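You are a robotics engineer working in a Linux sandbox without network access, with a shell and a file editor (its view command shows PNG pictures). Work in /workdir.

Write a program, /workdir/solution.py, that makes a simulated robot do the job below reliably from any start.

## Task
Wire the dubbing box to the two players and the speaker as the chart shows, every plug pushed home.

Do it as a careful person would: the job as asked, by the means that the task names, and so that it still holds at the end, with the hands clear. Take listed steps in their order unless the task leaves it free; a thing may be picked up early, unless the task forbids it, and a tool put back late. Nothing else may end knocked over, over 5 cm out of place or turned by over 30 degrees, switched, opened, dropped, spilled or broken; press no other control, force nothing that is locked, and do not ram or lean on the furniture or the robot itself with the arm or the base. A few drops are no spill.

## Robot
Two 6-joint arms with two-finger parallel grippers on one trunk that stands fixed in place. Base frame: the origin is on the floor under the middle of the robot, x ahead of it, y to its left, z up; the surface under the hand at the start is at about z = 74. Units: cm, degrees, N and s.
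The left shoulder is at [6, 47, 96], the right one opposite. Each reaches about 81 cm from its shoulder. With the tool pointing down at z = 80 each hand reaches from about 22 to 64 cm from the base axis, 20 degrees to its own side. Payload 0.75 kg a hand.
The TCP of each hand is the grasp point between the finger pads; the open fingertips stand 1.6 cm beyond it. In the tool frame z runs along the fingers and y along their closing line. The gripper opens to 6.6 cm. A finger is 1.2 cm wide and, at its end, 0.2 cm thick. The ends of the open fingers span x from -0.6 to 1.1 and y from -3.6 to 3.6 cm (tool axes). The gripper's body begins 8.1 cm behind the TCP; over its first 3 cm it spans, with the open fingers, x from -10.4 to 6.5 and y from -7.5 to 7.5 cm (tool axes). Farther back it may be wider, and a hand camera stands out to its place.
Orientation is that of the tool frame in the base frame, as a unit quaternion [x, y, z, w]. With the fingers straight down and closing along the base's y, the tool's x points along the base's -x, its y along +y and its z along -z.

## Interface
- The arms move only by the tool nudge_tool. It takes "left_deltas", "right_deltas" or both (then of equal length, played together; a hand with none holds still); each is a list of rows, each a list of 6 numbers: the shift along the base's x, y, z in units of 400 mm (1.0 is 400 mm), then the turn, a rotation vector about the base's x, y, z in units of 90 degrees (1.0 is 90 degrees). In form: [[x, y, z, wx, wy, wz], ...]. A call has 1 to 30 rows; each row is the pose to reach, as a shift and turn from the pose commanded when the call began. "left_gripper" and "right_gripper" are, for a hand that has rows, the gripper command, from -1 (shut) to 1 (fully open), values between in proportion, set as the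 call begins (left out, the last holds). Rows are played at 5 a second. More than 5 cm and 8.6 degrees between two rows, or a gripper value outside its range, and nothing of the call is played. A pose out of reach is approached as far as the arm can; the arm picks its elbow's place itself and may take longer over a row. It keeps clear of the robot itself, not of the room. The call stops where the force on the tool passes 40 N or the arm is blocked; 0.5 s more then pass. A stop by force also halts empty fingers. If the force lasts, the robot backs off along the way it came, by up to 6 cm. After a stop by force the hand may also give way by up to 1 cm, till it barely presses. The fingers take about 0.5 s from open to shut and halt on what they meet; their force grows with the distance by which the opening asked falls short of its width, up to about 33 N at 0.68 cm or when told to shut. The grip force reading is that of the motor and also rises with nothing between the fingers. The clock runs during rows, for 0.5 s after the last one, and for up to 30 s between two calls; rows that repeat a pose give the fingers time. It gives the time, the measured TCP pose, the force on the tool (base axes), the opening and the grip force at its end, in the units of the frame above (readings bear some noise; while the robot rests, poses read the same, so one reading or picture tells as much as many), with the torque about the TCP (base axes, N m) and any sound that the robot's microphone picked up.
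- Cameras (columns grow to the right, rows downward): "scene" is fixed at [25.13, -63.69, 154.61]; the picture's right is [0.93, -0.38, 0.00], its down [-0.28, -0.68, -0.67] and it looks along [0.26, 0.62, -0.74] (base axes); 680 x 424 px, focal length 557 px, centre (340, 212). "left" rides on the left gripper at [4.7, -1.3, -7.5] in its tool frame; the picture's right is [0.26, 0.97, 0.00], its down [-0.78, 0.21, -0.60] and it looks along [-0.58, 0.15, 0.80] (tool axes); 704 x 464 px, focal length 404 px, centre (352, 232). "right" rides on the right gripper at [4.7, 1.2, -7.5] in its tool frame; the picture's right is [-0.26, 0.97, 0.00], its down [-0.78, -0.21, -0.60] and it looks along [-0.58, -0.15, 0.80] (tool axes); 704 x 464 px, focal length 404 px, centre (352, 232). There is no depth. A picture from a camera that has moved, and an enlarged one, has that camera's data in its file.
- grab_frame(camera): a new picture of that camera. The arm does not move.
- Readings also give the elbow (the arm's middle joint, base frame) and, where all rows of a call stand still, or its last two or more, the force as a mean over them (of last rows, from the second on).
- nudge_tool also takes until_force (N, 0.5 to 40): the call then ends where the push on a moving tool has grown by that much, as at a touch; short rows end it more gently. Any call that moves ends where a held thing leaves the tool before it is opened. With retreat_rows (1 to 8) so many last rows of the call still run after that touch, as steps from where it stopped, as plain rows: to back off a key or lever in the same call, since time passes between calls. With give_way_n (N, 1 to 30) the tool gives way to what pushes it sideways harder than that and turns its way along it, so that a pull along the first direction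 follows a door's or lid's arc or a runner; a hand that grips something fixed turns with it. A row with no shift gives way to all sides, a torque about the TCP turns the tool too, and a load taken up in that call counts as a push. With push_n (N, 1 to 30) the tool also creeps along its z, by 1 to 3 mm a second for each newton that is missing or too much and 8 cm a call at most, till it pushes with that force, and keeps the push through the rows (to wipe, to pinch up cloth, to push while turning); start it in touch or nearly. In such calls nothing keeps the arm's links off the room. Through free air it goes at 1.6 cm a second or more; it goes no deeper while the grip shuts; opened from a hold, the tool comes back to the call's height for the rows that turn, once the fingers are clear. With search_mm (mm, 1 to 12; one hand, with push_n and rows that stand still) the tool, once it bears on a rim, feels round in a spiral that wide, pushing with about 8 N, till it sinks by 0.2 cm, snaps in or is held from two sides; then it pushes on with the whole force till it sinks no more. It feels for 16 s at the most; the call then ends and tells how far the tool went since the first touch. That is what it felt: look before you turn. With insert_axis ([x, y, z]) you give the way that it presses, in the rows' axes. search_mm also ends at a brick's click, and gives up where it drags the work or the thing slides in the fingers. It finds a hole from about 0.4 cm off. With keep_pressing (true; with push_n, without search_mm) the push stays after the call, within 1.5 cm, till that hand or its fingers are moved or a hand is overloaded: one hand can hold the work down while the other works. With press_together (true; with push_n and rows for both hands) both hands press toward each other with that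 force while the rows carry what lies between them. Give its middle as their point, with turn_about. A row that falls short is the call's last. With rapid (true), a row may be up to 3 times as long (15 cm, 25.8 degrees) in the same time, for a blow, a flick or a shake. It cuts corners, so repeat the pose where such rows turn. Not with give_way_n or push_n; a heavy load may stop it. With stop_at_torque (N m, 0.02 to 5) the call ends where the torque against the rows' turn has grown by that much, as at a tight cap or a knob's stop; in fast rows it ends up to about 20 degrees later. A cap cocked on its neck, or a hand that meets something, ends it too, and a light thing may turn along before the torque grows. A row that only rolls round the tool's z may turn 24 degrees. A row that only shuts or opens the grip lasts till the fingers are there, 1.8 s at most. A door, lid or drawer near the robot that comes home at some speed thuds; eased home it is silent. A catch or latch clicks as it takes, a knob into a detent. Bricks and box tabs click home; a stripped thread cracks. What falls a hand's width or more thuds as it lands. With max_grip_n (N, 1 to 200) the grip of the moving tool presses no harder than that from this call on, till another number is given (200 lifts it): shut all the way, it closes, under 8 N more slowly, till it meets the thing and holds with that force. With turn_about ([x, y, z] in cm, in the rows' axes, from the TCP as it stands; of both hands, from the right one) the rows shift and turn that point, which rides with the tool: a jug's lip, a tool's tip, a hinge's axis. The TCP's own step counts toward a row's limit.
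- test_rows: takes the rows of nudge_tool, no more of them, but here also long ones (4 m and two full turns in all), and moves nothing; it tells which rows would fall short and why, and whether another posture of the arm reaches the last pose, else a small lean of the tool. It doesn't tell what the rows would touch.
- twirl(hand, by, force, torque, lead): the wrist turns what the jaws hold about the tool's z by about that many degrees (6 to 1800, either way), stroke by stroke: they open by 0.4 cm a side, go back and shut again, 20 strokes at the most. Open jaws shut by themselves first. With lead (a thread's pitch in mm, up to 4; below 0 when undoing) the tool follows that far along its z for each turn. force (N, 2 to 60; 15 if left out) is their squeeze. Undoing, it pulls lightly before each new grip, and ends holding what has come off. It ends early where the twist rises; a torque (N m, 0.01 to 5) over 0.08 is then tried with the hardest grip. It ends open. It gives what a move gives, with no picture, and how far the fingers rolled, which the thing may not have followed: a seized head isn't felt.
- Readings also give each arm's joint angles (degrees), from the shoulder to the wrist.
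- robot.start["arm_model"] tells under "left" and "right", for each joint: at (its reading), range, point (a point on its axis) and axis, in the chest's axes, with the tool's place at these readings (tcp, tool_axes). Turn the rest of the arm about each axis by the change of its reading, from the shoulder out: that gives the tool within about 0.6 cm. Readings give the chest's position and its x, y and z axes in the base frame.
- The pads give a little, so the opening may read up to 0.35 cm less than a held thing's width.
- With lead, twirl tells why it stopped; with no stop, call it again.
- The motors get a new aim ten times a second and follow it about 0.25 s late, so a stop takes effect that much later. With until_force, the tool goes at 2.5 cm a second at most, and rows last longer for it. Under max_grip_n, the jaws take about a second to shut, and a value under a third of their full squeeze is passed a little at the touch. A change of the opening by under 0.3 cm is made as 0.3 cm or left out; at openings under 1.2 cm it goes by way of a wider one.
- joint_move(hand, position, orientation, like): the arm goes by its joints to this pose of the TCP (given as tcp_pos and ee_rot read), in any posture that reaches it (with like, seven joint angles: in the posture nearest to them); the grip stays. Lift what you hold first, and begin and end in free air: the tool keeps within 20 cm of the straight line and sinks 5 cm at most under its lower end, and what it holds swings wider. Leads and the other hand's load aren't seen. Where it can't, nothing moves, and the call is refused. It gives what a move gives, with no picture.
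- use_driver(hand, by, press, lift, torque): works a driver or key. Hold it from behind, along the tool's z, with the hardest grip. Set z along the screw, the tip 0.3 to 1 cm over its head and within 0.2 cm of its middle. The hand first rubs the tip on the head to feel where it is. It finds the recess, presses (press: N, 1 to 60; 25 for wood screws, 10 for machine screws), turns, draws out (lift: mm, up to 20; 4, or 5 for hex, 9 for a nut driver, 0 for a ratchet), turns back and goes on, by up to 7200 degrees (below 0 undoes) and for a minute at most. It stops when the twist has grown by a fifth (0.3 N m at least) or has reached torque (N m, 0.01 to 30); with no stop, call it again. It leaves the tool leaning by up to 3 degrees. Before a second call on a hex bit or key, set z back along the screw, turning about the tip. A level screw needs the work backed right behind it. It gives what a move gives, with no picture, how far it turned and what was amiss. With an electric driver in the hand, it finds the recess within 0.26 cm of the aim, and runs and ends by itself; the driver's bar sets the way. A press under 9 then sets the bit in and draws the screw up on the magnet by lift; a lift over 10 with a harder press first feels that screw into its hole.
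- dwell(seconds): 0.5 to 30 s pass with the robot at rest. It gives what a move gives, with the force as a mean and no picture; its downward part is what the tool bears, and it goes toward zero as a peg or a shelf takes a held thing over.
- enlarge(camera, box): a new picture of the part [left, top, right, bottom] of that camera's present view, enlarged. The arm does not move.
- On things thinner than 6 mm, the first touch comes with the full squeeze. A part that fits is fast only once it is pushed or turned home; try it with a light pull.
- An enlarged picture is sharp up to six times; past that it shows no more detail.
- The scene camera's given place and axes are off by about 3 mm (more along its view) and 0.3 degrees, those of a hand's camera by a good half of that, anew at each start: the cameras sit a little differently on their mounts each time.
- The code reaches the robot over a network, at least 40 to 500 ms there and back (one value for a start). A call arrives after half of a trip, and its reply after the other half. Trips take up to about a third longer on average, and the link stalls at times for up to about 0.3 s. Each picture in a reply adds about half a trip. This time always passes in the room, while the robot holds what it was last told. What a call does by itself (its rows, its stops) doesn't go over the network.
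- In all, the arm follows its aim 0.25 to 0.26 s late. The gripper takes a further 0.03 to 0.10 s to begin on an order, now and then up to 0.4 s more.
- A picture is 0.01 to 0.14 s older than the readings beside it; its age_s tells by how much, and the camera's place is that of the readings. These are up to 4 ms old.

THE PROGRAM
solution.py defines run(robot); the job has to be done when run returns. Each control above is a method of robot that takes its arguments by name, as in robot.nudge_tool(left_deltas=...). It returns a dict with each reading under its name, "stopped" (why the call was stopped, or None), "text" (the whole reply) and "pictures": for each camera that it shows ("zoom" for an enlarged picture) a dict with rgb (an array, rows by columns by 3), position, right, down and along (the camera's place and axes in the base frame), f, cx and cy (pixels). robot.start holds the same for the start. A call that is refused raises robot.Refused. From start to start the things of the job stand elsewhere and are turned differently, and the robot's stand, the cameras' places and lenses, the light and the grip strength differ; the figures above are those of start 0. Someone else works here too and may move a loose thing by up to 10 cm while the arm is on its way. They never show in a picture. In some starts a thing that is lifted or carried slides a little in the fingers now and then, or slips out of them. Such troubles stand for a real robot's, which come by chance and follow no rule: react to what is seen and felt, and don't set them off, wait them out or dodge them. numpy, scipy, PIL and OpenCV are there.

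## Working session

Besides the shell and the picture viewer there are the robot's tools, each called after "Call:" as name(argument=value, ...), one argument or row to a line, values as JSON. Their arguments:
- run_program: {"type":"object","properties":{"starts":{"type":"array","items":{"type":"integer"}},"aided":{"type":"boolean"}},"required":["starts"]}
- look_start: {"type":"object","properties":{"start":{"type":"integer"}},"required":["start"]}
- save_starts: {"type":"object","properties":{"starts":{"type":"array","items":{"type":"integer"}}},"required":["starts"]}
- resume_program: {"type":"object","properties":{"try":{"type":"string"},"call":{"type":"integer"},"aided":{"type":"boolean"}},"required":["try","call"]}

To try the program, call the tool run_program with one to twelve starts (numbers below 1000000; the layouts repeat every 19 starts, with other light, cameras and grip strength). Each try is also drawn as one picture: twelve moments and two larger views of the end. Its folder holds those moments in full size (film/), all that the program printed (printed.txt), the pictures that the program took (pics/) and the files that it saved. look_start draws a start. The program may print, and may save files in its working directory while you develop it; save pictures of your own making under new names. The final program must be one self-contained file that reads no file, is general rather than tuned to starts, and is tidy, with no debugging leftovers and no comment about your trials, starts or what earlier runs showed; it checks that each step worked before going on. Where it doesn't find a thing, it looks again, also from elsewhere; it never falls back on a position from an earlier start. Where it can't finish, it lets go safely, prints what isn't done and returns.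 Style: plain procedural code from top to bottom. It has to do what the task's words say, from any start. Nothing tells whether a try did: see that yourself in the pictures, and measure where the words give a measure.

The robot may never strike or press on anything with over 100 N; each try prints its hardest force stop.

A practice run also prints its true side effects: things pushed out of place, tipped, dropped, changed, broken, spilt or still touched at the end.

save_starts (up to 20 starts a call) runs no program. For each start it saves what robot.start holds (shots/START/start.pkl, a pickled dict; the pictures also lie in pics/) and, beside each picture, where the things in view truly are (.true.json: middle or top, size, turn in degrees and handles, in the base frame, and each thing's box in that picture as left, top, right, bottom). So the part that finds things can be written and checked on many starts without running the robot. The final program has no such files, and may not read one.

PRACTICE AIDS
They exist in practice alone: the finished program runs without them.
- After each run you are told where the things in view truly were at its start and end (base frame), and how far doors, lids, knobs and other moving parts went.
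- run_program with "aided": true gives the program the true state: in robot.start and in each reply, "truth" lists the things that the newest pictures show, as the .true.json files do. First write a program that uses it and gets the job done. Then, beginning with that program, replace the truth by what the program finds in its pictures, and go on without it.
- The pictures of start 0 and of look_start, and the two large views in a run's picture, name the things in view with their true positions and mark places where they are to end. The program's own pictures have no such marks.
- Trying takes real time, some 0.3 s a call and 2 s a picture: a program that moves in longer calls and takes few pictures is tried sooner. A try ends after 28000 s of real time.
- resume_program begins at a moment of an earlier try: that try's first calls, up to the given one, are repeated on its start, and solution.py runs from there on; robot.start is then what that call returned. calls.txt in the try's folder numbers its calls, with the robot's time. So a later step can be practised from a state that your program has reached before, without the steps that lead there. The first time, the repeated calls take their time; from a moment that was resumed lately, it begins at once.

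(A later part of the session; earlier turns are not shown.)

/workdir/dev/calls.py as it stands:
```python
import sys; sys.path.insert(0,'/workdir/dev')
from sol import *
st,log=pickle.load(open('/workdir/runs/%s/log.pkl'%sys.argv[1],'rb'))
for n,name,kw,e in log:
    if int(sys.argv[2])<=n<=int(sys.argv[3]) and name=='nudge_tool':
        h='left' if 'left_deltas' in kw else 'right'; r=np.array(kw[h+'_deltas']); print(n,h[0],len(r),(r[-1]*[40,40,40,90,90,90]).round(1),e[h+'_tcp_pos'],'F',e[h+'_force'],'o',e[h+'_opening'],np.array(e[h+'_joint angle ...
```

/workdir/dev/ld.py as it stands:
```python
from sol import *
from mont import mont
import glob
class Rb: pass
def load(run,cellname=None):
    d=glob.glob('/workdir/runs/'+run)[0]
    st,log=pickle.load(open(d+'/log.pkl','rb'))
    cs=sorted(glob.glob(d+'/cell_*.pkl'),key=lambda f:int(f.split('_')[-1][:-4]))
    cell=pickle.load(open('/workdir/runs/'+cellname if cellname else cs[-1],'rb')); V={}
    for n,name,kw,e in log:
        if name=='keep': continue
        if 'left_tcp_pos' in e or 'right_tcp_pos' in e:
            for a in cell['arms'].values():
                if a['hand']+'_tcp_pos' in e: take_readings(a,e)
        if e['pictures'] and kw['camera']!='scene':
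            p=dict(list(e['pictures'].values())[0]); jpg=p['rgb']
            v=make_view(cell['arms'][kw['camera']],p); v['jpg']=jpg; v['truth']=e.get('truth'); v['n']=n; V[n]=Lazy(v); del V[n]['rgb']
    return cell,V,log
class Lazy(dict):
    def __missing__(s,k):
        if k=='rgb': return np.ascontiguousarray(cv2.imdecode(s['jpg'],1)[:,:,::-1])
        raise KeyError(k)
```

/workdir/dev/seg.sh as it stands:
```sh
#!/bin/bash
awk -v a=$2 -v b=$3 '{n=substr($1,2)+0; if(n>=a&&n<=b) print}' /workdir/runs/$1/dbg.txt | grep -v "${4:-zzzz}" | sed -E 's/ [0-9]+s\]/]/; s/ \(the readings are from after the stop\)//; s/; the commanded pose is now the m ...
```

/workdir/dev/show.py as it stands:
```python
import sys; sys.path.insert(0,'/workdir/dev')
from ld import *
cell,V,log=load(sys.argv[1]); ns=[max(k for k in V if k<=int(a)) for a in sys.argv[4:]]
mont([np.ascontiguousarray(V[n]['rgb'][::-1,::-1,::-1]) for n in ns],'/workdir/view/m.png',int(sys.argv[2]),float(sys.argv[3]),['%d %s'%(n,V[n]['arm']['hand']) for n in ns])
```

```bash
cd /workdir; W=150 dev/seg.sh 022_start113 1195 1214 'push' | head -30; python3 dev/calls.py 022_start113 1203 1213 | cut -c1-200
```

```text
[1195]   above 0.18 1.0 0.96 0.0 0.0
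[1197]   down [0.1 0. -0.01] -0.03 [-5. -2.7 2.7]
[1198]   sleeve r [0.1 0.12 0.01] 0.61 0.18
[1200]    !! right ['heard: snap'] [52.38 -20.44 78.94]
[1203]   pressed True 0.61
[1205] ROUND []
[1207]    !! left ['stopped in row 11 (left hand): FORCE at 49 N'] [45.7 23.72 88.9]
[1208]    !! left ['stopped in row 4 (left hand): FORCE at 55 N'] [45.86 23.52 89.27]
[1209]    !! left ['stopped in row 4 (left hand): FORCE at 59 N'] [46.15 21.89 89.98]
[1212]   inspect port 1 True empty [] gap 0.08 match 1.0 rim 0.99 [-0.01 0.02 -0.26] [1. 0. 0.04]
[1214]   inspect port 2 True empty [] gap -0.4 match 0.96 rim 0.98 [-0.61 0.19 0.73] [0.98 0.02 0.19]
[1214]   UNIT 2 moved [-1.02 0.2 0.86] 0.0
1204 r 2 [0. 0. 0. 0. 0. 0.] [52.36, -20.36, 78.74] F [-0.9, 0.4, -2.1] o 2.31 [ 36  38   0  93 -32  31  55]
1205 r 6 [-1.5  0.1  4.2  0.2 -0.3  0.4] [51.33, -20.47, 82.62] F [8.1, 5.5, -3.9] o 2.31 [ 36  32   0  95 -30  34  53]
1206 r 12 [-23.1 -20.3  19.   -0.5  27.6  -5.2] [28.36, -40.03, 103.1] F [5.6, 3.0, 1.7] o 2.31 [ 18 -24   0 119  -1  84  18]
1207 l 12 [ 23.5 -21.7 -19.9   1.5 -14.2   0.1] [45.68, 23.79, 88.9] F [-3.1, 2.1, 5.8] o 5.36 [ 34  24   0  91 -10  62  38]
1208 l 8 [  4.4 -20.7  -5.5  -5.  -20.2   0.8] [45.85, 23.58, 89.29] F [0.6, -0.9, 6.2] o 5.37 [ 35  24   0  90 -12  64  41]
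1209 l 11 [  5.4 -23.2  -5.5 -21.1  -6.5   1.7] [46.13, 21.95, 89.99] F [6.0, -5.1, 1.2] o 5.43 [ 36  24   0  88 -11  64  41]
1210 l 10 [-18.3  18.6  12.1  -3.9   9.1   2.5] [28.44, 41.35, 102.22] F [6.7, -2.3, 1.8] o 5.19 [ 16 -24   0 121  -2  83  20]
1211 r 14 [ 23.6  32.4 -19.3  -0.9 -14.2   0.6] [51.68, -8.28, 82.93] F [-11.3, -10.0, 1.1] o 5.51 [ 44  53   0  50 -13  69  47]
1213 r 4 [ 0.6 -4.   3.1  2.  -1.7 -0.1] [52.15, -11.76, 84.89] F [11.6, 10.2, -2.5] o 5.51 [ 41  45   0  62 -13  63  45]
```

View /workdir/runs/022_start113/film.png

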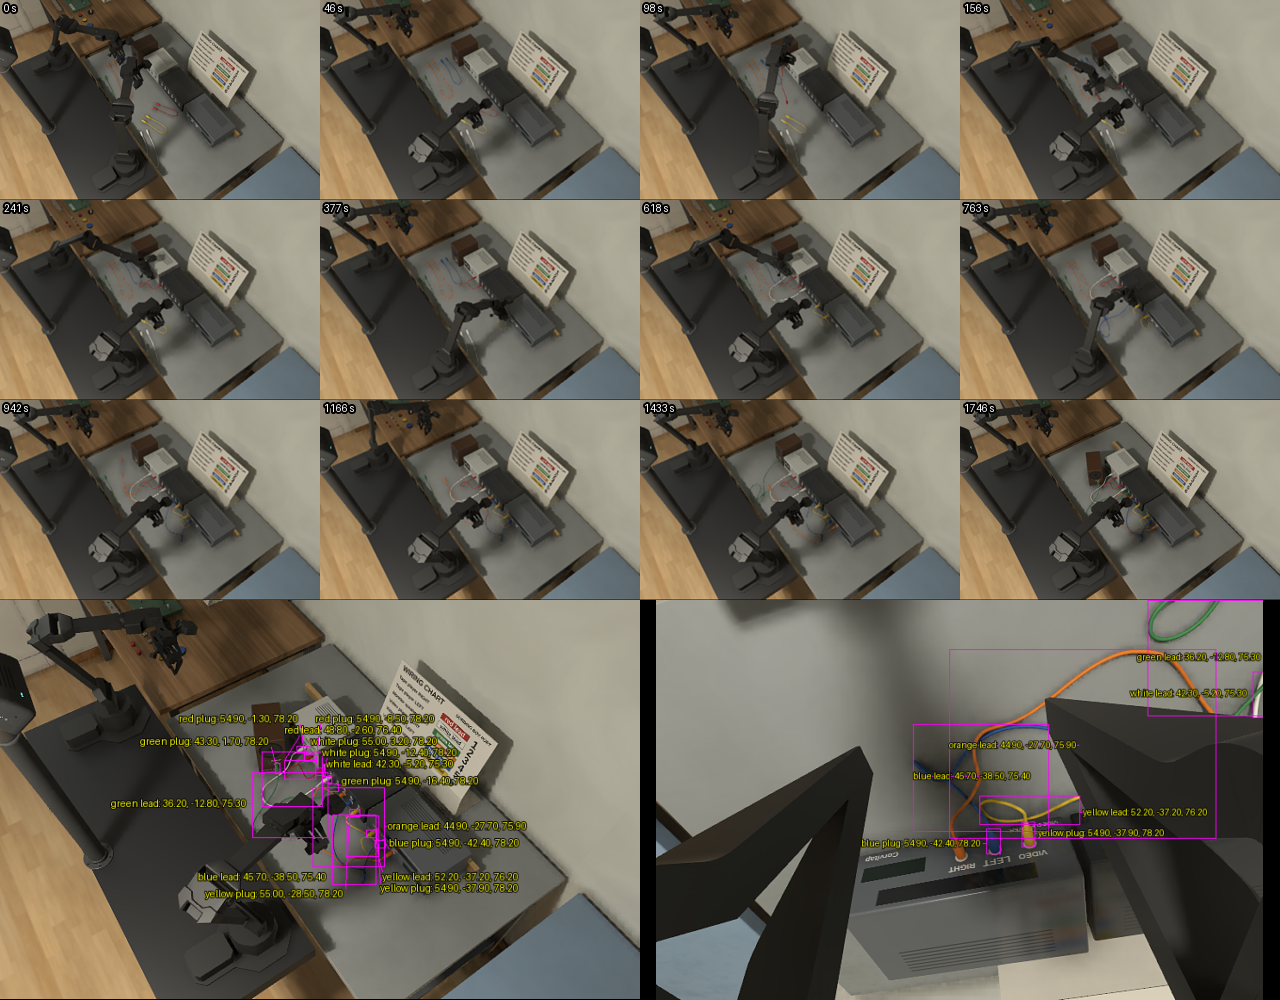

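```bash
cd /workdir && W=170 dev/seg.sh 022_start113 1114 1152 'push' | head -24; python3 dev/calls.py 022_start113 1121 1150 | cut -c1-130
```

```text
[1114]  found orange 11 [([37.6, 4.8, 74.9] 87, 1.0)] [[54.9, -47.0, 78.2], [37.4, 4.7, 74.7]]
[1116]   close 0.6 [([37.55, 4.75, 74.93] 87, 1.0)] [[54.9, -47.0, 78.2], [37.4, 4.7, 74.7]]
[1116]  PLAN orange right direct port 4 [25. 0. 0.] 1.29
[1116]   clutter [0.34 0.36 0.34 0.38]
[1118]   pick refit [0.01 0.05 -0.08] h 0.41 pitch -0.01 1.0 1.0
[1120]   down [-0.16 -0.03 -0.32] 0.36 [-8.5 -11.4 8.7]
[1123]   held [-0.28 -0.07 1.39] lean 13.24 skew -0.01 match 1.0 open 1.19
[1123]   carry [38. 4. 82.] [35. -20. 115.] [50. -20. 81.]
[1128]   held [-0.24 -0.08 1.36] lean 8.1 skew 0.0 match 1.0 open 1.14
[1128]   lay at [36.86 -10. -60. 0.] cost 1.63
[1128]   carry [52. -20. 119.] [29. -4. 86.] [37. -10. 79.]
[1128]    way 2 0 3 0.03
[1136]  found orange 1 [([37.9, -9.9, 74.9] -58, 0.89), ([37.3, -8.7, 75.] 108, 0.62)] [[54.9, -46.9, 78.2]]
[1138]   close 0.0 [([37.76, -10., 75.15] -55, 0.81)] [[54.9, -46.9, 78.2]]
[1138]  PLAN orange right direct port 4 [25. 0. 0.] 3.03
[1138]   clutter [0.47 0.59 0.27 0.63]
[1140]   pick refit [-0.02 0.15 0.28] h 0.99 pitch -0.17 0.84 0.8
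[1142]   down [-0.05 -0.02 -0.15] 0.15 [-4.9 -7.1 4.8]
[1145]   held [0.1 -0.09 1.3] lean 26.09 skew -0.01 match 0.89 open 1.17
[1145]   carry [37. -9. 105.] [35. -20. 115.] [50. -20. 81.]
[1150]   held [0.04 -0.11 1.43] lean 27.12 skew 0.01 match 0.84 open 1.16
[1151]   collar port 4 [-0.24 0.07 0.08] 1.0 roll 0.0 cost 0.72 [36. 49. 81. -29. 32. 58.]
[1152]     hover [-1.16 0.24 0.1]
1121 r 2 [0. 0. 0. 0. 0. 0.] [37.47, 4.17, 75.88] F [-4.9, -6.4, 4.5] o 1.19 [ 54  52   0  68  19  40 -48]
1122 r 6 [ 0.3 -0.7  5.6  1.6 -0.7 -0.5] [37.43, 3.44, 79.7] F [6.0, 10.2, -5.2] o 1.19 [ 54  47   0  71  18  43 -46]
1124 r 30 [  8.1 -23.6   8.9 -12.9   7.3 -86.9] [46.01, -19.75, 90.67] F [0.5, 1.7, 3.2] o 1.23 [ 39  25   0  86 -14  64  42]
1125 r 5 [ 4.1  0.2 -8.9  2.8 -2.   0.6] [49.62, -19.74, 81.12] F [-7.6, -5.3, 1.9] o 1.23 [ 36  37   0  85 -14  50  42]
1126 r 2 [0. 0. 0. 0. 0. 0.] [49.65, -19.73, 81.12] F [-4.6, -2.3, 1.1] o 1.14 [ 36  37   0  85 -14  50  42]
1127 r 4 [ 2.  -0.1 -2.2  1.7  0.3 -0.1] [51.73, -19.89, 78.93] F [-8.7, -4.6, 2.6] o 1.14 [ 34  42   0  81 -12  48  39]
1129 r 30 [-15.   11.   16.8   6.7   2.  -40.9] [37.54, -8.8, 96.37] F [-0.8, -2.6, 0.9] o 1.2 [ 55  27   0  71 -11  80  96]
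1130 r 10 [ -0.1  -1.2 -16.7  -4.    2.5 -19.8] [37.01, -9.77, 79.73] F [0.5, 1.9, 1.5] o 1.2 [ 55  42   0  79 -12  66 119]
1131 r 2 [0. 0. 0. 0. 0. 0.] [36.98, -9.8, 79.65] F [-1.2, -0.2, 1.7] o 1.14 [ 55  42   0  79 -12  66 119]
1132 r 7 [-0.3  0.  -3.4  2.5  1.   0.5] [37.12, -9.73, 76.52] F [2.1, 3.4, 3.8] o 1.14 [ 54  44   0  82 -11  58 118]
1133 r 2 [0. 0. 0. 0. 0. 0.] [37.2, -9.64, 76.49] F [2.3, 3.5, -0.1] o 2.34 [ 54  44   0  82 -11  58 118]
1134 r 6 [ 0.4  1.4  5.8  2.5 -1.9  1. ] [37.16, -9.4, 80.43] F [1.7, 1.0, -5.1] o 2.34 [ 54  40   0  80 -10  63 116]
1135 r 17 [ -5.   -0.8  12.6  -1.3  23.8 102.6] [32.36, -9.71, 93.21] F [0.9, -1.2, -4.7] o 6.6 [54 33  0 68  2 94  8]
1137 r 16 [   5.4    0.1  -14.    -2.8  -18.1 -102.4] [37.4, -9.12, 80.66] F [0.2, 1.1, 3.5] o 5.0 [ 52  40   0  78  -4  64 110]
1139 r 5 [ -0.    0.2  -1.6 -13.2 -11.8   3.5] [37.66, -9.58, 78.77] F [-3.8, -6.0, 2.3] o 3.0 [ 58  46   0  76 -22  69 121]
1141 r 3 [ 0.5 -0.4  0.1  4.7  2.4 -2.4] [37.83, -9.78, 77.92] F [6.1, 10.7, -4.6] o 2.3 [ 56  45   0  77 -18  65 120]
1142 r 5 [-0.1 -0.1 -2.5 -0.9  0.5 -0.1] [37.74, -9.84, 76.56] F [-4.9, -7.1, 4.8] o 2.3 [ 56  46   0  78 -18  64 121]
1143 r 2 [0. 0. 0. 0. 0. 0.] [37.73, -9.84, 76.53] F [-5.9, -7.9, 4.3] o 1.17 [ 56  46   0  77 -18  64 121]
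1144 r 6 [-0.4  1.   5.4  1.3 -0.8  0.3] [37.53, -9.48, 80.35] F [0.4, -0.8, -4.8] o 1.17 [ 56  43   0  76 -17  68 120]
1146 r 30 [  7.5 -11.2  10.4 -11.3  -5.2  57.3] [44.98, -19.43, 92.63] F [1.0, 1.3, 4.0] o 1.23 [ 44  18   0  96 -25  53  54]
1147 r 6 [  5.1   0.2 -11.3   4.5  -0.1   0.9] [49.66, -19.74, 80.82] F [-6.4, -5.0, 3.1] o 1.23 [ 38  33   0  96 -26  34  55]
1148 r 2 [0. 0. 0. 0. 0. 0.] [49.68, -19.72, 80.83] F [-6.5, -4.3, 1.2] o 1.17 [ 38  33   0  96 -26  34  55]
1149 r 4 [ 2.2 -0.  -2.  -0.6 -1.8 -0. ] [51.81, -19.67, 78.71] F [-7.4, -4.1, 2.6] o 1.16 [ 37  38   0  92 -31  32  58]
```

```bash
cd /workdir && python3 dev/show.py 022_start113 3 0.6 1069 1114 1116 1118 1123 1128 1136 1138 1145
```

```text
(no output)
```

View /workdir/view/m.png

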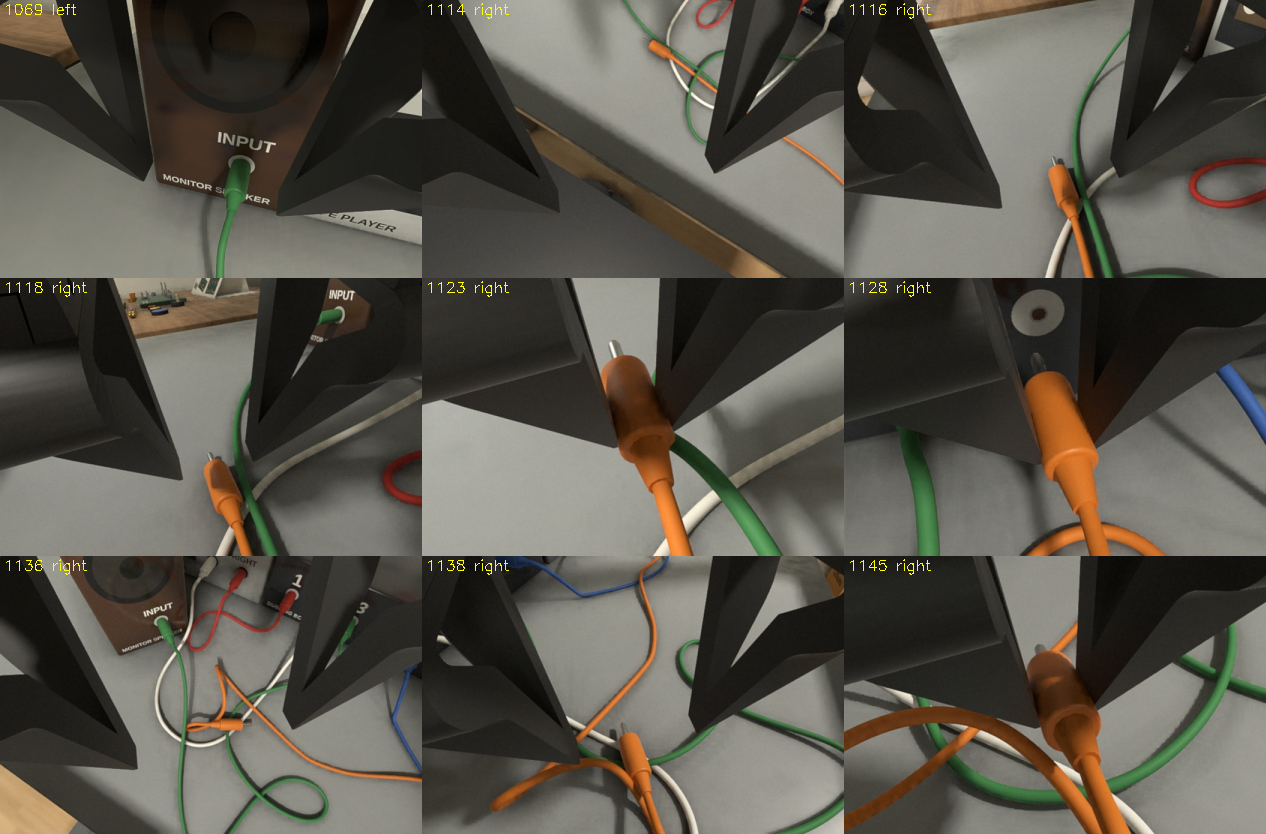

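```bash
cd /workdir; W=190 dev/seg.sh 022_start113 648 884 'push' | grep -v "push\|hover\|enter\|  way" | head -60
```

```text
[651]  found orange 1 [([35.4, 31.3, 74.9] 84, 1.0), ([39.4, 30.8, 74.9] 84, 1.0), ([38.9, 28.9, 75.] -110, 0.61)] [[35.3, 31.3, 74.7]]
[653]   close 0.0 [([35.37, 31.35, 74.87] 85, 1.0), ([39.33, 30.85, 74.8] 85, 0.85)] [[35.3, 31.3, 74.7]]
[653]  PLAN orange left for right port 4 [25. 0. 0.] 3.04
[653]   clutter [0. 0. 0. 0.]
[655]   pick refit [0.03 0.01 -0.05] h 0.38 pitch 0.0 0.99 1.0
[657]   down [-0.04 -0.12 -0.02] 0.03 [-5.2 4.3 4.8]
[660]   held [-0.02 0.06 1.26] lean 24.95 skew -0.0 match 1.0 open 1.16
[660]   lay at [36.85 -10. -60. 0.] cost 2.13
[660]   carry [36. 30. 130.] [33. 3. 130.] [37. -10. 79.]
[675]  found orange 3 [([45.7, 29.6, 74.8] 67, 1.0), ([36.5, -9.8, 74.9] -45, 1.0), ([45.1, 27.7, 75.] -94, 0.6)] [[36.3, -9.9, 74.6]]
[678]   close 0.0 [([36.47, -9.82, 74.85] -45, 1.0)] [[36.3, -9.9, 74.6], [45.5, 29.6, 74.7]]
[678]  PLAN orange right direct port 4 [25. 0. 0.] 1.12
[678]   clutter [0.26 0.28 0.2 0.28]
[680]   pick refit [-0. 0. 0.01] h 0.42 pitch 0.0 1.0 1.0
[682]   down [-0.13 -0.15 -0.31] 0.33 [-4.9 -6.4 8.7]
[685]   held [0. -0.09 1.57] lean 24.04 skew 0.0 match 1.0 open 1.14
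[685]   carry [36. -9. 130.] [35. -20. 130.] [50. -20. 81.]
[690]   held [-0.01 -0.08 1.43] lean 23.81 skew 0.01 match 1.0 open 1.14
[691]   collar port 4 [-0.21 0.09 0.06] 0.92 roll 0.0 cost 0.48 [36. 49. 79. -25. 35. 54.]
[707]   HOME right orange 6 0 False [1.14 0.1 0.05]
[711]   inspect port 4 False empty [] gap 0.25 match 1.0 rim 0.98 [-0.33 -0.01 -0.09] [1. 0.01 0.01]
[713]   above 0.28 1.0 0.97 0.0 0.0
[715]   down [0.21 -0. 0.1] -0.18 [-6.2 -4.5 3.]
[716]   sleeve r [0.19 0.03 0.1] 0.58 0.28
[719]    !! right ['heard: snap'] [52.36 -20.45 78.91]
[722]   pressed True 0.58
[737]  found orange 5 [([38.2, 12., 74.9] 82, 1.0)] 
[742]  found orange 1 [([38.2, 12., 74.9] 81, 1.0)] 
[771]  found orange 12 [([55.1, 48.1, 75.1] -97, 0.61)] 
[773]   close 0.0 [] 
[777]  found orange 2 [([59.3, 47.3, 75.2] -95, 0.63)] 
[779]   close 0.0 [] 
[785]  found orange 3 [([52.3, 47.5, 75.1] -96, 0.65)] 
[787]   close 0.0 [] 
[791]  found orange 2 [([50.3, 47.5, 75.1] -96, 0.64)] 
[793]   close 0.0 [] 
[799]  found orange 3 [([44.8, 47.4, 75.] -96, 0.63)] 
[801]   close 0.0 [] 
[805]  found orange 2 [([46.9, 47.4, 75.1] -97, 0.61)] 
[807]   close 0.0 [] 
[864]  found orange 28 [] [[55.0, -20.5, 78.2]]
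[868]   followed 18 [46.81 -30.83 74.74] [-0.17 -0.99 0.]
[870]   tow 21 (np.float64(0.9056164358308845), 5)
[870]   pull 1.04 [47.47 -25.87 74.74] [-12.22 4.45 0.]
[873]   down [-0.03 -0.13 -0.32] 0.32 [-2.3 -2.4 8.1]
[874]   cord grip [0.43 0.14 0.4] 0.2 [1.59 -0.04 6.77] True
[875]    !! right ['heard: pop'] [35.48 -21.23 77.13]
[875]   towed 0.32
[879]  found orange 1 [([46.5, -20.4, 74.7] -15, 0.92)] 
[881]   close 0.0 [([46.33, -20.4, 74.89] -18, 1.0)] [[46.2, -20.5, 74.7]]
[881]  PLAN orange right direct video RIGHT [25. 0. 0.] 1.61
[881]   clutter [0. 0. 0. 0.]
[883]   pick refit [-0.01 -0.01 -0.] h 0.45 pitch -0.0 1.0 1.0
```

```bash
cd /workdir; python3 dev/brief.py 022_start105 | sed -E 's/[0-9]+!! REFUSED[^"]*"\/opt\/tool //g' | cut -c1-2600
```

```text
022_start105 | 45 red R 1.12 in3(1) s- F129 s- s- F173 s- | 181 red R 1.69 in2 s- UnboundLocalError: cannot access local variable 'number' where it is not associated with a value UnboundLocalError: cannot access local variable 'number' where it is not associated with a value UnboundLocalError: cannot access local variable 'number' where it is not associated with a value UnboundLocalError: cannot access local variable 'number' where it is not associated with a value F233 look4@242 | 244 gre L 1.67 290:UNIT 0 moved [0.76 0.02 0.] 0.0 in0(1) 294:UNIT 0 moved [0.76 0.29 -0.17] 0.0 s- 326:UNIT 0 moved [0.66 -0.02 0.] 0.0 s* | 333 gre L>R 3.65 lay F345 | 351 gre R 1.78 F362 lay | 372 gre R 1.69 F373 | 377 gre R 10.2 noheld385 lay left386 LOST look4@397 | 399 gre R 12.8 left407 lay LOST F413 F416 look26@477 follow notow || ROUND481(11) 483:UNIT 0 moved [0.94 -1.25 -0.23] 0.0 unseen485 | 491 yel R 1.07 left520 521:UNIT 3 moved [0.63 -0.06 0.] 0.0 in9 s* | 543 yel R 1.12 nocollar556 nocollar561 nocollar566 nocollar571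 nocollar576 nocollar581 nocollar586 lay | 598 yel R 1.67 nocollar610 nocollar615 nocollar620 nocollar625 627:UNIT 2 moved [-1.65 -2.09] 6.75 nocollar630 nocollar635 lay | 669 yel R 1.69 nocollar710 nocollar715 nocollar720 nocollar725 nocollar730 nocollar735 lay | 747 yel R 1.77 nocollar759 nocollar764 nocollar769 nocollar774 nocollar779 lay | 819 yel R 1.74 nocollar831 nocollar836 nocollar841 nocollar846 nocollar851 nocollar856 nocollar861 lay | 873 yel R 1.6 nocollar885 nocollar890 nocollar921 nocollar926 nocollar931 lay | 943 yel R 1.67 nocollar984 nocollar1018 lay | 1063 yel R 1.65 nocollar1075 nocollar1080 nocollar1085 nocollar1116 lay | 1147 yel R 1.64 nocollar1159 nocollar1197 nocollar1221 lay | 1247 yel R 1.57 nocollar1271 nocollar1276 nocollar1295 in8(6) 1332:UNIT 2 moved [-1.77 -0.61] 12.46 F1349 s* | 1357 whi R 1.2 nocollar1370 F1373 lay | 1383 whi R 1.01 1429:UNIT 2 moved [0.57 0.2 0.] 0.0 in4(1) 1433:UNIT 2 moved [-0.25 1.07] -2.26 s- s- s- s- | 1469 whi R>L 3.35 lay F1478 | 1489 whi R>L 3.14 lay F1498 | 1509 whi R>L 3.4 lay F1518 | 1529 whi R>L 3.93 lay F1538 | 1549 whi R>L 4.32 lay F1559 | 1570 whi R>L 5.74 lay F1579 | 1590 whi R>L 7.21 lay F1599 | 1610 whi R>L 4.57 lay F1619 | 1632 whi R>L 6.26 lay F1641 | 1652 whi R>L 6.05 lay F1661 | 1672 whi R>L 6.67 lay F1683 | 1695 whi R>L 5.31 lay F1705 | 1718 blu L>R 3.04 lay left1726 LOST | 1733 blu L>R 3.04 F1737 bad2.3 | 1742 blu L>R 3.14 lay F1752 LOST F1761 F1767 mirage1773 | 1779 blu L>R 11.0 lay left1789 LOST | 1798 blu L>R 3.04 lay left1806 LOST | 1817 blu L>R 3.04 lay left1825 LOST | 1
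```

```bash
cd /workdir; W=190 dev/seg.sh 022_start100 770 1102 | grep -v "push\|hover\|enter\|  way\|inspect" | head -50; python3 - <<'E'
import pickle
st,log=pickle.load(open('/workdir/runs/022_start100/log.pkl','rb'))
last=None
for n,name,kw,e in log:
    if 770<n<1090 and name=='grab_frame':
        g=[t['centre'] for t in e.get('truth',[]) if t['name']=='green plug' and t['centre'][2]!=78.2]
        if g: print(n,g,end='; ')
E
```

```text
[772]  found green 2 [([29.7, 24.8, 74.6] 94, 1.0)] [[20.1, -3.7, 46.0], [30.4, 24.8, 74.7]]
[774]   close 0.0 [([29.62, 24.55, 74.65] 95, 1.0)] [[20.1, -3.7, 46.0], [30.4, 24.8, 74.7]]
[774]  PLAN green left direct speaker INPUT [25. 0. 0.] 2.18
[774]   clutter [0. 0. 0. 0.]
[776]   pick refit [-0.01 0.01 -0.03] h 0.41 pitch 0.0 1.0 1.0
[778]   down [-0.06 -0.06 -0.17] 0.18 [-3.1 3. 5.7]
[781]   held [-0.03 0.17 1.47] lean 24.39 skew -0.0 match 1.0 open 1.16
[781]   carry [30. 23. 130.] [33. 28. 130.] [48. 29. 81.]
[786]   held [0. 0.16 1.39] lean 21.19 skew 0.0 match 1.0 open 1.16
[787]   collar speaker INPUT [-0.27 -0.01 0.14] 1.0 roll 0.0 cost 0.67 [-27. 41. 95. 30. 26. -58.]
[798]    !! left ['heard: snap'] [53.13 30.22 79.47]
[800]   HOME left green 0 0 True [1.46 0. -0.09]
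[847]  found green 22 [] [[19.7, -2.1, 55.0], [54.3, 30.4, 78.2]]
[858]   followed 63 [19.32 -2.18 74.51] [-0.99 -0.15 0.]
[860]   tow 31 (np.float64(0.6490658623197949), 2)
[860]   pull 2.47 [21.3 -1.89 74.51] [13.02 10.93 0.]
[865]   down [-0.16 -0.06 -0.18] 0.22 [0.1 -0.4 4.7]
[866]   cord grip [-0.09 0.01 0.21] 0.26 [-1.88 2.69 5.21] True
[867]   towed 0.32
[908]  found green 18 [] [[19.7, 6.4, 57.4], [54.3, 30.4, 78.2]]
[917]   followed 47 [33.8 -0.84 74.51] [-0.59 -0.81 0.]
[919]   tow 14 (np.float64(0.30000001192092896), 2)
[919]   pull 1.3 [34.82 0.88 74.51] [2.26 12.8 0.]
[924]   down [-0. -0.02 -0.15] 0.15 [1.3 -1.1 5.2]
[925]   cord grip [-0.17 0.07 0.14] 0.2 [-2.59 4.33 5.44] True
[926]   towed 0.34
[973]  found green 20 [] [[20.2, 5.9, 63.0], [54.3, 30.4, 78.2]]
[973] ROUND ['green lead in port 3']
[984]   UNIT 2 moved [-1.15 0.5 0.73] 0.0
[987]   UNIT 2 moved [0.83 -0.19 -0.18] 0.0
[1055]  found green 26 [] [[20.2, 5.9, 63.0], [54.3, 30.4, 78.2]]
[1066]   followed 70 [20.14 5.26 74.51] [-1. 0.06 0.]
[1068]   tow 17 (np.float64(0.49846634462983586), 2)
[1068]   pull 1.58 [22.14 5.19 74.51] [15.97 5.81 0.]
[1073]   down [-0.08 -0.08 -0.18] 0.18 [-0.3 -1.2 9.]
[1074]   cord grip [-0.04 -0.03 0.14] 0.16 [-0.21 -2.11 6.83] True
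[1075]   towed 0.28
[1080]  found green 1 [([24.5, 8., 74.7] -139, 1.0)] [[25.3, 8.1, 74.7], [54.3, 30.4, 78.2]]
[1082]   close 0.0 [([24.64, 7.87, 74.6] -138, 0.96)] [[25.3, 8.1, 74.7], [54.3, 30.4, 78.2]]
[1082]  PLAN green left for right port 3 [25. 0. 0.] 3.4
[1082]   clutter [0. 0. 0.01 0.]
[1084]   pick refit [-0.01 -0.02 -0.03] h 0.36 pitch 0.03 0.99 1.0
[1086]   down [-0.06 -0.09 -0.17] 0.18 [0.2 2.8 8.1]
[1089]   held [-0.07 0.16 1.52] lean 26.9 skew -0.01 match 1.0 open 1.16
[1089]   lay at [36.29 -10. -60. 0.] cost 1.48
[1089]   carry [26. 9. 124.] [33. 4. 125.] [36. -9. 79.]
[1097]  found green 1 [([35.6, -9.7, 74.6] -54, 1.0)] [[36.4, -9.6, 74.7], [54.3, 30.4, 78.2]]
[1100]   close 0.0 [([35.48, -9.67, 74.39] -55, 1.0)] [[36.4, -9.6, 74.7], [54.3, 30.4, 78.2]]
[1100]  PLAN green right direct port 3 [25. 0. 0.] 1.09
[1100]   clutter [0. 0. 0. 0.]
772 [[20.1, -3.7, 46.0], [30.4, 24.8, 74.7]]; 774 [[20.1, -3.7, 46.0], [30.4, 24.8, 74.7]]; 776 [[20.1, -3.7, 46.0], [30.4, 24.8, 74.7]]; 804 [[19.7, -2.1, 55.0]]; 806 [[19.7, -2.1, 55.0]]; 808 [[19.7, -2.1, 55.0]]; 810 [[19.7, -2.1, 55.0]]; 812 [[19.7, -2.1, 55.0]]; 814 [[19.7, -2.1, 55.0]]; 816 [[19.7, -2.1, 55.0]]; 818 [[19.7, -2.1, 55.0]]; 820 [[19.7, -2.1, 55.0]]; 822 [[19.7, -2.1, 55.0]]; 824 [[19.7, -2.1, 55.0]]; 826 [[19.7, -2.1, 55.0]]; 828 [[19.7, -2.1, 55.0]]; 831 [[19.7, -2.1, 55.0]]; 833 [[19.7, -2.1, 55.0]]; 835 [[19.7, -2.1, 55.0]]; 837 [[19.7, -2.1, 55.0]]; 839 [[19.7, -2.1, 55.0]]; 841 [[19.7, -2.1, 55.0]]; 843 [[19.7, -2.1, 55.0]]; 845 [[19.7, -2.1, 55.0]]; 847 [[19.7, -2.1, 55.0]]; 850 [[19.7, -2.1, 55.0]]; 852 [[19.7, -2.1, 55.0]]; 854 [[19.7, -2.1, 55.0]]; 856 [[19.7, -2.1, 55.0]]; 858 [[19.7, -2.1, 55.0]]; 860 [[19.7, -2.1, 55.0]]; 871 [[19.3, 6.2, 57.5]]; 873 [[19.7, 6.4, 57.4]]; 875 [[19.7, 6.4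, 57.4]]; 877 [[19.7, 6.4, 57.4]]; 879 [[19.7, 6.4, 57.4]]; 881 [[19.7, 6.4, 57.4]]; 884 [[19.7, 6.4, 57.4]]; 886 [[19.7, 6.4, 57.4]]; 889 [[19.7, 6.4, 57.4]]; 891 [[19.7, 6.4, 57.4]]; 893 [[19.7, 6.4, 57.4]]; 896 [[19.7, 6.4, 57.4]]; 898 [[19.7, 6.4, 57.4]]; 900 [[19.7, 6.4, 57.4]]; 902 [[19.7, 6.4, 57.4]]; 904 [[19.7, 6.4, 57.4]]; 906 [[19.7, 6.4, 57.4]]; 908 [[19.7, 6.4, 57.4]]; 911 [[19.7, 6.4, 57.4]]; 913 [[19.7, 6.4, 57.4]]; 915 [[19.7, 6.4, 57.4]]; 917 [[19.7, 6.4, 57.4]]; 919 [[19.7, 6.4, 57.4]]; 930 [[20.2, 5.9, 63.0]]; 932 [[20.2, 5.9, 63.0]]; 934 [[20.2, 5.9, 63.0]]; 936 [[20.2, 5.9, 63.0]]; 938 [[20.2, 5.9, 63.0]]; 940 [[20.2, 5.9, 63.0]]; 942 [[20.2, 5.9, 63.0]]; 944 [[20.2, 5.9, 63.0]]; 946 [[20.2, 5.9, 63.0]]; 949 [[20.2, 5.9, 63.0]]; 952 [[20.2, 5.9, 63.0]]; 954 [[20.2, 5.9, 63.0]]; 957 [[20.2, 5.9, 63.0]]; 959 [[20.2, 5.9, 63.0]]; 962 [[20.2, 5.9, 63.0]]; 965 [[20.2, 5.9, 63.0]]; 967 [[20.2, 5.9, 63.0]]; 969 [[20.2, 5.9, 63.0]]; 971 [[20.2, 5.9, 63.0]]; 973 [[20.2, 5.9, 63.0]]; 976 [[20.2, 5.9, 63.0]]; 978 [[20.2, 5.9, 63.0]]; 980 [[20.2, 5.9, 63.0]]; 982 [[20.2, 5.9, 63.0]]; 984 [[20.2, 5.9, 63.0]]; 987 [[20.2, 5.9, 63.0]]; 989 [[20.2, 5.9, 63.0]]; 991 [[20.2, 5.9, 63.0]]; 993 [[20.2, 5.9, 63.0]]; 995 [[20.2, 5.9, 63.0]]; 997 [[20.2, 5.9, 63.0]]; 999 [[20.2, 5.9, 63.0]]; 1002 [[20.2, 5.9, 63.0]]; 1004 [[20.2, 5.9, 63.0]]; 1006 [[20.2, 5.9, 63.0]]; 1008 [[20.2, 5.9, 63.0]]; 1010 [[20.2, 5.9, 63.0]]; 1012 [[20.2, 5.9, 63.0]]; 1014 [[20.2, 5.9, 63.0]]; 1016 [[20.2, 5.9, 63.0]]; 1018 [[20.2, 5.9, 63.0]]; 1021 [[20.2, 5.9, 63.0]]; 1023 [[20.2, 5.9, 63.0]]; 1026 [[20.2, 5.9, 63.0]]; 1029 [[20.2, 5.9, 63.0]]; 1031 [[20.2, 5.9, 63.0]]; 1034 [[20.2, 5.9, 63.0]]; 1036 [[20.2, 5.9, 63.0]]; 1038 [[20.2, 5.9, 63.0]]; 1041 [[20.2, 5.9, 63.0]]; 1043 [[20.2, 5.9, 63.0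]]; 1045 [[20.2, 5.9, 63.0]]; 1047 [[20.2, 5.9, 63.0]]; 1049 [[20.2, 5.9, 63.0]]; 1051 [[20.2, 5.9, 63.0]]; 1053 [[20.2, 5.9, 63.0]]; 1055 [[20.2, 5.9, 63.0]]; 1058 [[20.2, 5.9, 63.0]]; 1060 [[20.2, 5.9, 63.0]]; 1062 [[20.2, 5.9, 63.0]]; 1064 [[20.2, 5.9, 63.0]]; 1066 [[20.2, 5.9, 63.0]]; 1068 [[20.2, 5.9, 63.0]]; 1080 [[25.3, 8.1, 74.7]]; 1082 [[25.3, 8.1, 74.7]]; 1084 [[25.3, 8.1, 74.7]]; 
```

```bash
cd /workdir
W=150 dev/seg.sh 019_start4 126 160 | head -20; python3 dev/calls.py 019_start4 130 145 | cut -c1-130; python3 dev/show.py 019_start4 3 0.6 $(seq 128 150)
```

```text
[126]  found red 1 [([44.7, -7.6, 74.8] -103, 1.0), ([45.5, -5.9, 74.7] 58, 0.67), ([44.5, -0.2, 74.9] 112, 0.61)] [[44.8, -7.7, 74.7], [60.0, -8.4, 7
[129]   close 1.6 [([44.9, -7.63, 74.59] -105, 0.89)] [[44.8, -7.7, 74.7], [60.0, -8.4, 78.2]]
[129]  PLAN red left direct tape RIGHT [37. 0. 14.] 6.58
[129]   clutter [0.21 0.18 0.24 0.18]
[131]   pick refit [-0.11 0.25 0.23] h 0.62 pitch -0.09 0.71 0.88
[133]   down [0.28 0.47 -0.28] 0.2 [-11.1 19.3 17.3]
[136]   held [-0.41 -0.02 1.86] lean 37.19 skew 0.01 match 0.64 open 1.17
[136]   carry [45. -5. 88.] [45. -1. 87.] [53. -1. 81.]
[141]   held [-0.42 0.02 1.97] lean 34.36 skew -0.01 match 0.72 open 1.17
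[142]   collar tape RIGHT [-0.14 0.04 0.09] 1.0 roll -25.0 cost 1.03 [-48. 69. 47. 32. 25. -81.]
[143]     hover [-1.35 -0.17 -0.02]
[144]     hover [-1.19 -0.18 -0.09]
[145]     hover [-0.68 -0.01 0.06]
[146]     hover [-0.56 0.1 -0.08]
[147]     hover [-0.3 0.04 -0.07]
[148]     enter 0 [0.16 0.14 -0.17] [-9.3 11.5 4.6]
[149]     enter 1 [0.37 0.01 -0.12] [-10.5 11.6 2.7]
[150]     enter 3 [0.69 0.04 -0.17] [-13.3 9.61 2.7]
[151]     push 5.0 [0.27 0.04 -0.03] [-14.79 12.61 3.9] 1.17
[152]     push 5.0 [0.38 0.01 -0.04] [-18.39 14.51 4.2] 1.2
130 l 9 [  2.2  -0.8  -1.2 -25.9   7.2  -6.8] [44.63, -6.14, 77.52] F [2.0, -1.6, 2.6] o 2.99 [ 46  59   0  59  45  39 -92]
132 l 4 [-1.1 -0.9 -2.   7.7 -1.5  1.6] [44.52, -6.18, 76.05] F [-11.4, 15.8, 10.8] o 2.34 [ 49  61   0  54  29  40 -76]
133 l 4 [ 0.1 -0.6 -0.5 -0.8 -0.9 -0.6] [45.0, -6.7, 76.05] F [-11.1, 19.3, 17.3] o 2.39 [ 48  62   0  52  30  40 -76]
134 l 2 [0. 0. 0. 0. 0. 0.] [45.1, -6.95, 75.94] F [0.3, 3.2, 9.5] o 1.17 [ 49  62   0  52  30  39 -77]
135 l 6 [ 1.1  1.4  5.4 -1.3 -0.8  1.4] [44.48, -5.54, 77.67] F [10.3, -12.1, -8.6] o 1.17 [ 48  58   0  58  30  40 -76]
137 l 30 [  0.    4.4   8.6 -33.5  32.1  97.4] [45.12, -1.49, 87.5] F [8.0, -10.5, -3.1] o 1.38 [ 58  39   0  78 -43  32  97]
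138 l 6 [ 8.4  0.3 -7.8  1.1  0.6  0.2] [53.07, -1.25, 80.62] F [-7.6, 8.1, 3.2] o 1.38 [ 50  55   0  61 -35  29  86]
139 l 2 [0. 0. 0. 0. 0. 0.] [53.02, -1.44, 80.66] F [-6.2, 7.2, 2.0] o 1.17 [ 50  55   0  61 -35  29  85]
140 l 4 [ 2.1  0.2 -1.7 -2.7 -0.4 -1.1] [55.27, -1.1, 78.93] F [-7.7, 8.3, 3.0] o 1.17 [ 48  58   0  58 -32  25  82]
143 l 3 [ 0.4  0.7  2.3 -1.   2.3 -0.1] [55.44, -0.45, 79.61] F [7.0, -8.3, -6.1] o 1.17 [ 47  57   0  58 -23  26  73]
144 l 3 [ 0.2  0.2 -1.8  0.7  0.7  0. ] [55.59, -0.47, 79.53] F [-9.3, 9.8, 3.3] o 1.17 [ 47  58   0  57 -23  26  73]
145 l 3 [ 0.4  0.1  0.  -0.1 -0.   0. ] [56.1, -0.29, 79.68] F [-10.3, 9.7, 2.6] o 1.17 [ 46  58   0  56 -22  27  72]
```

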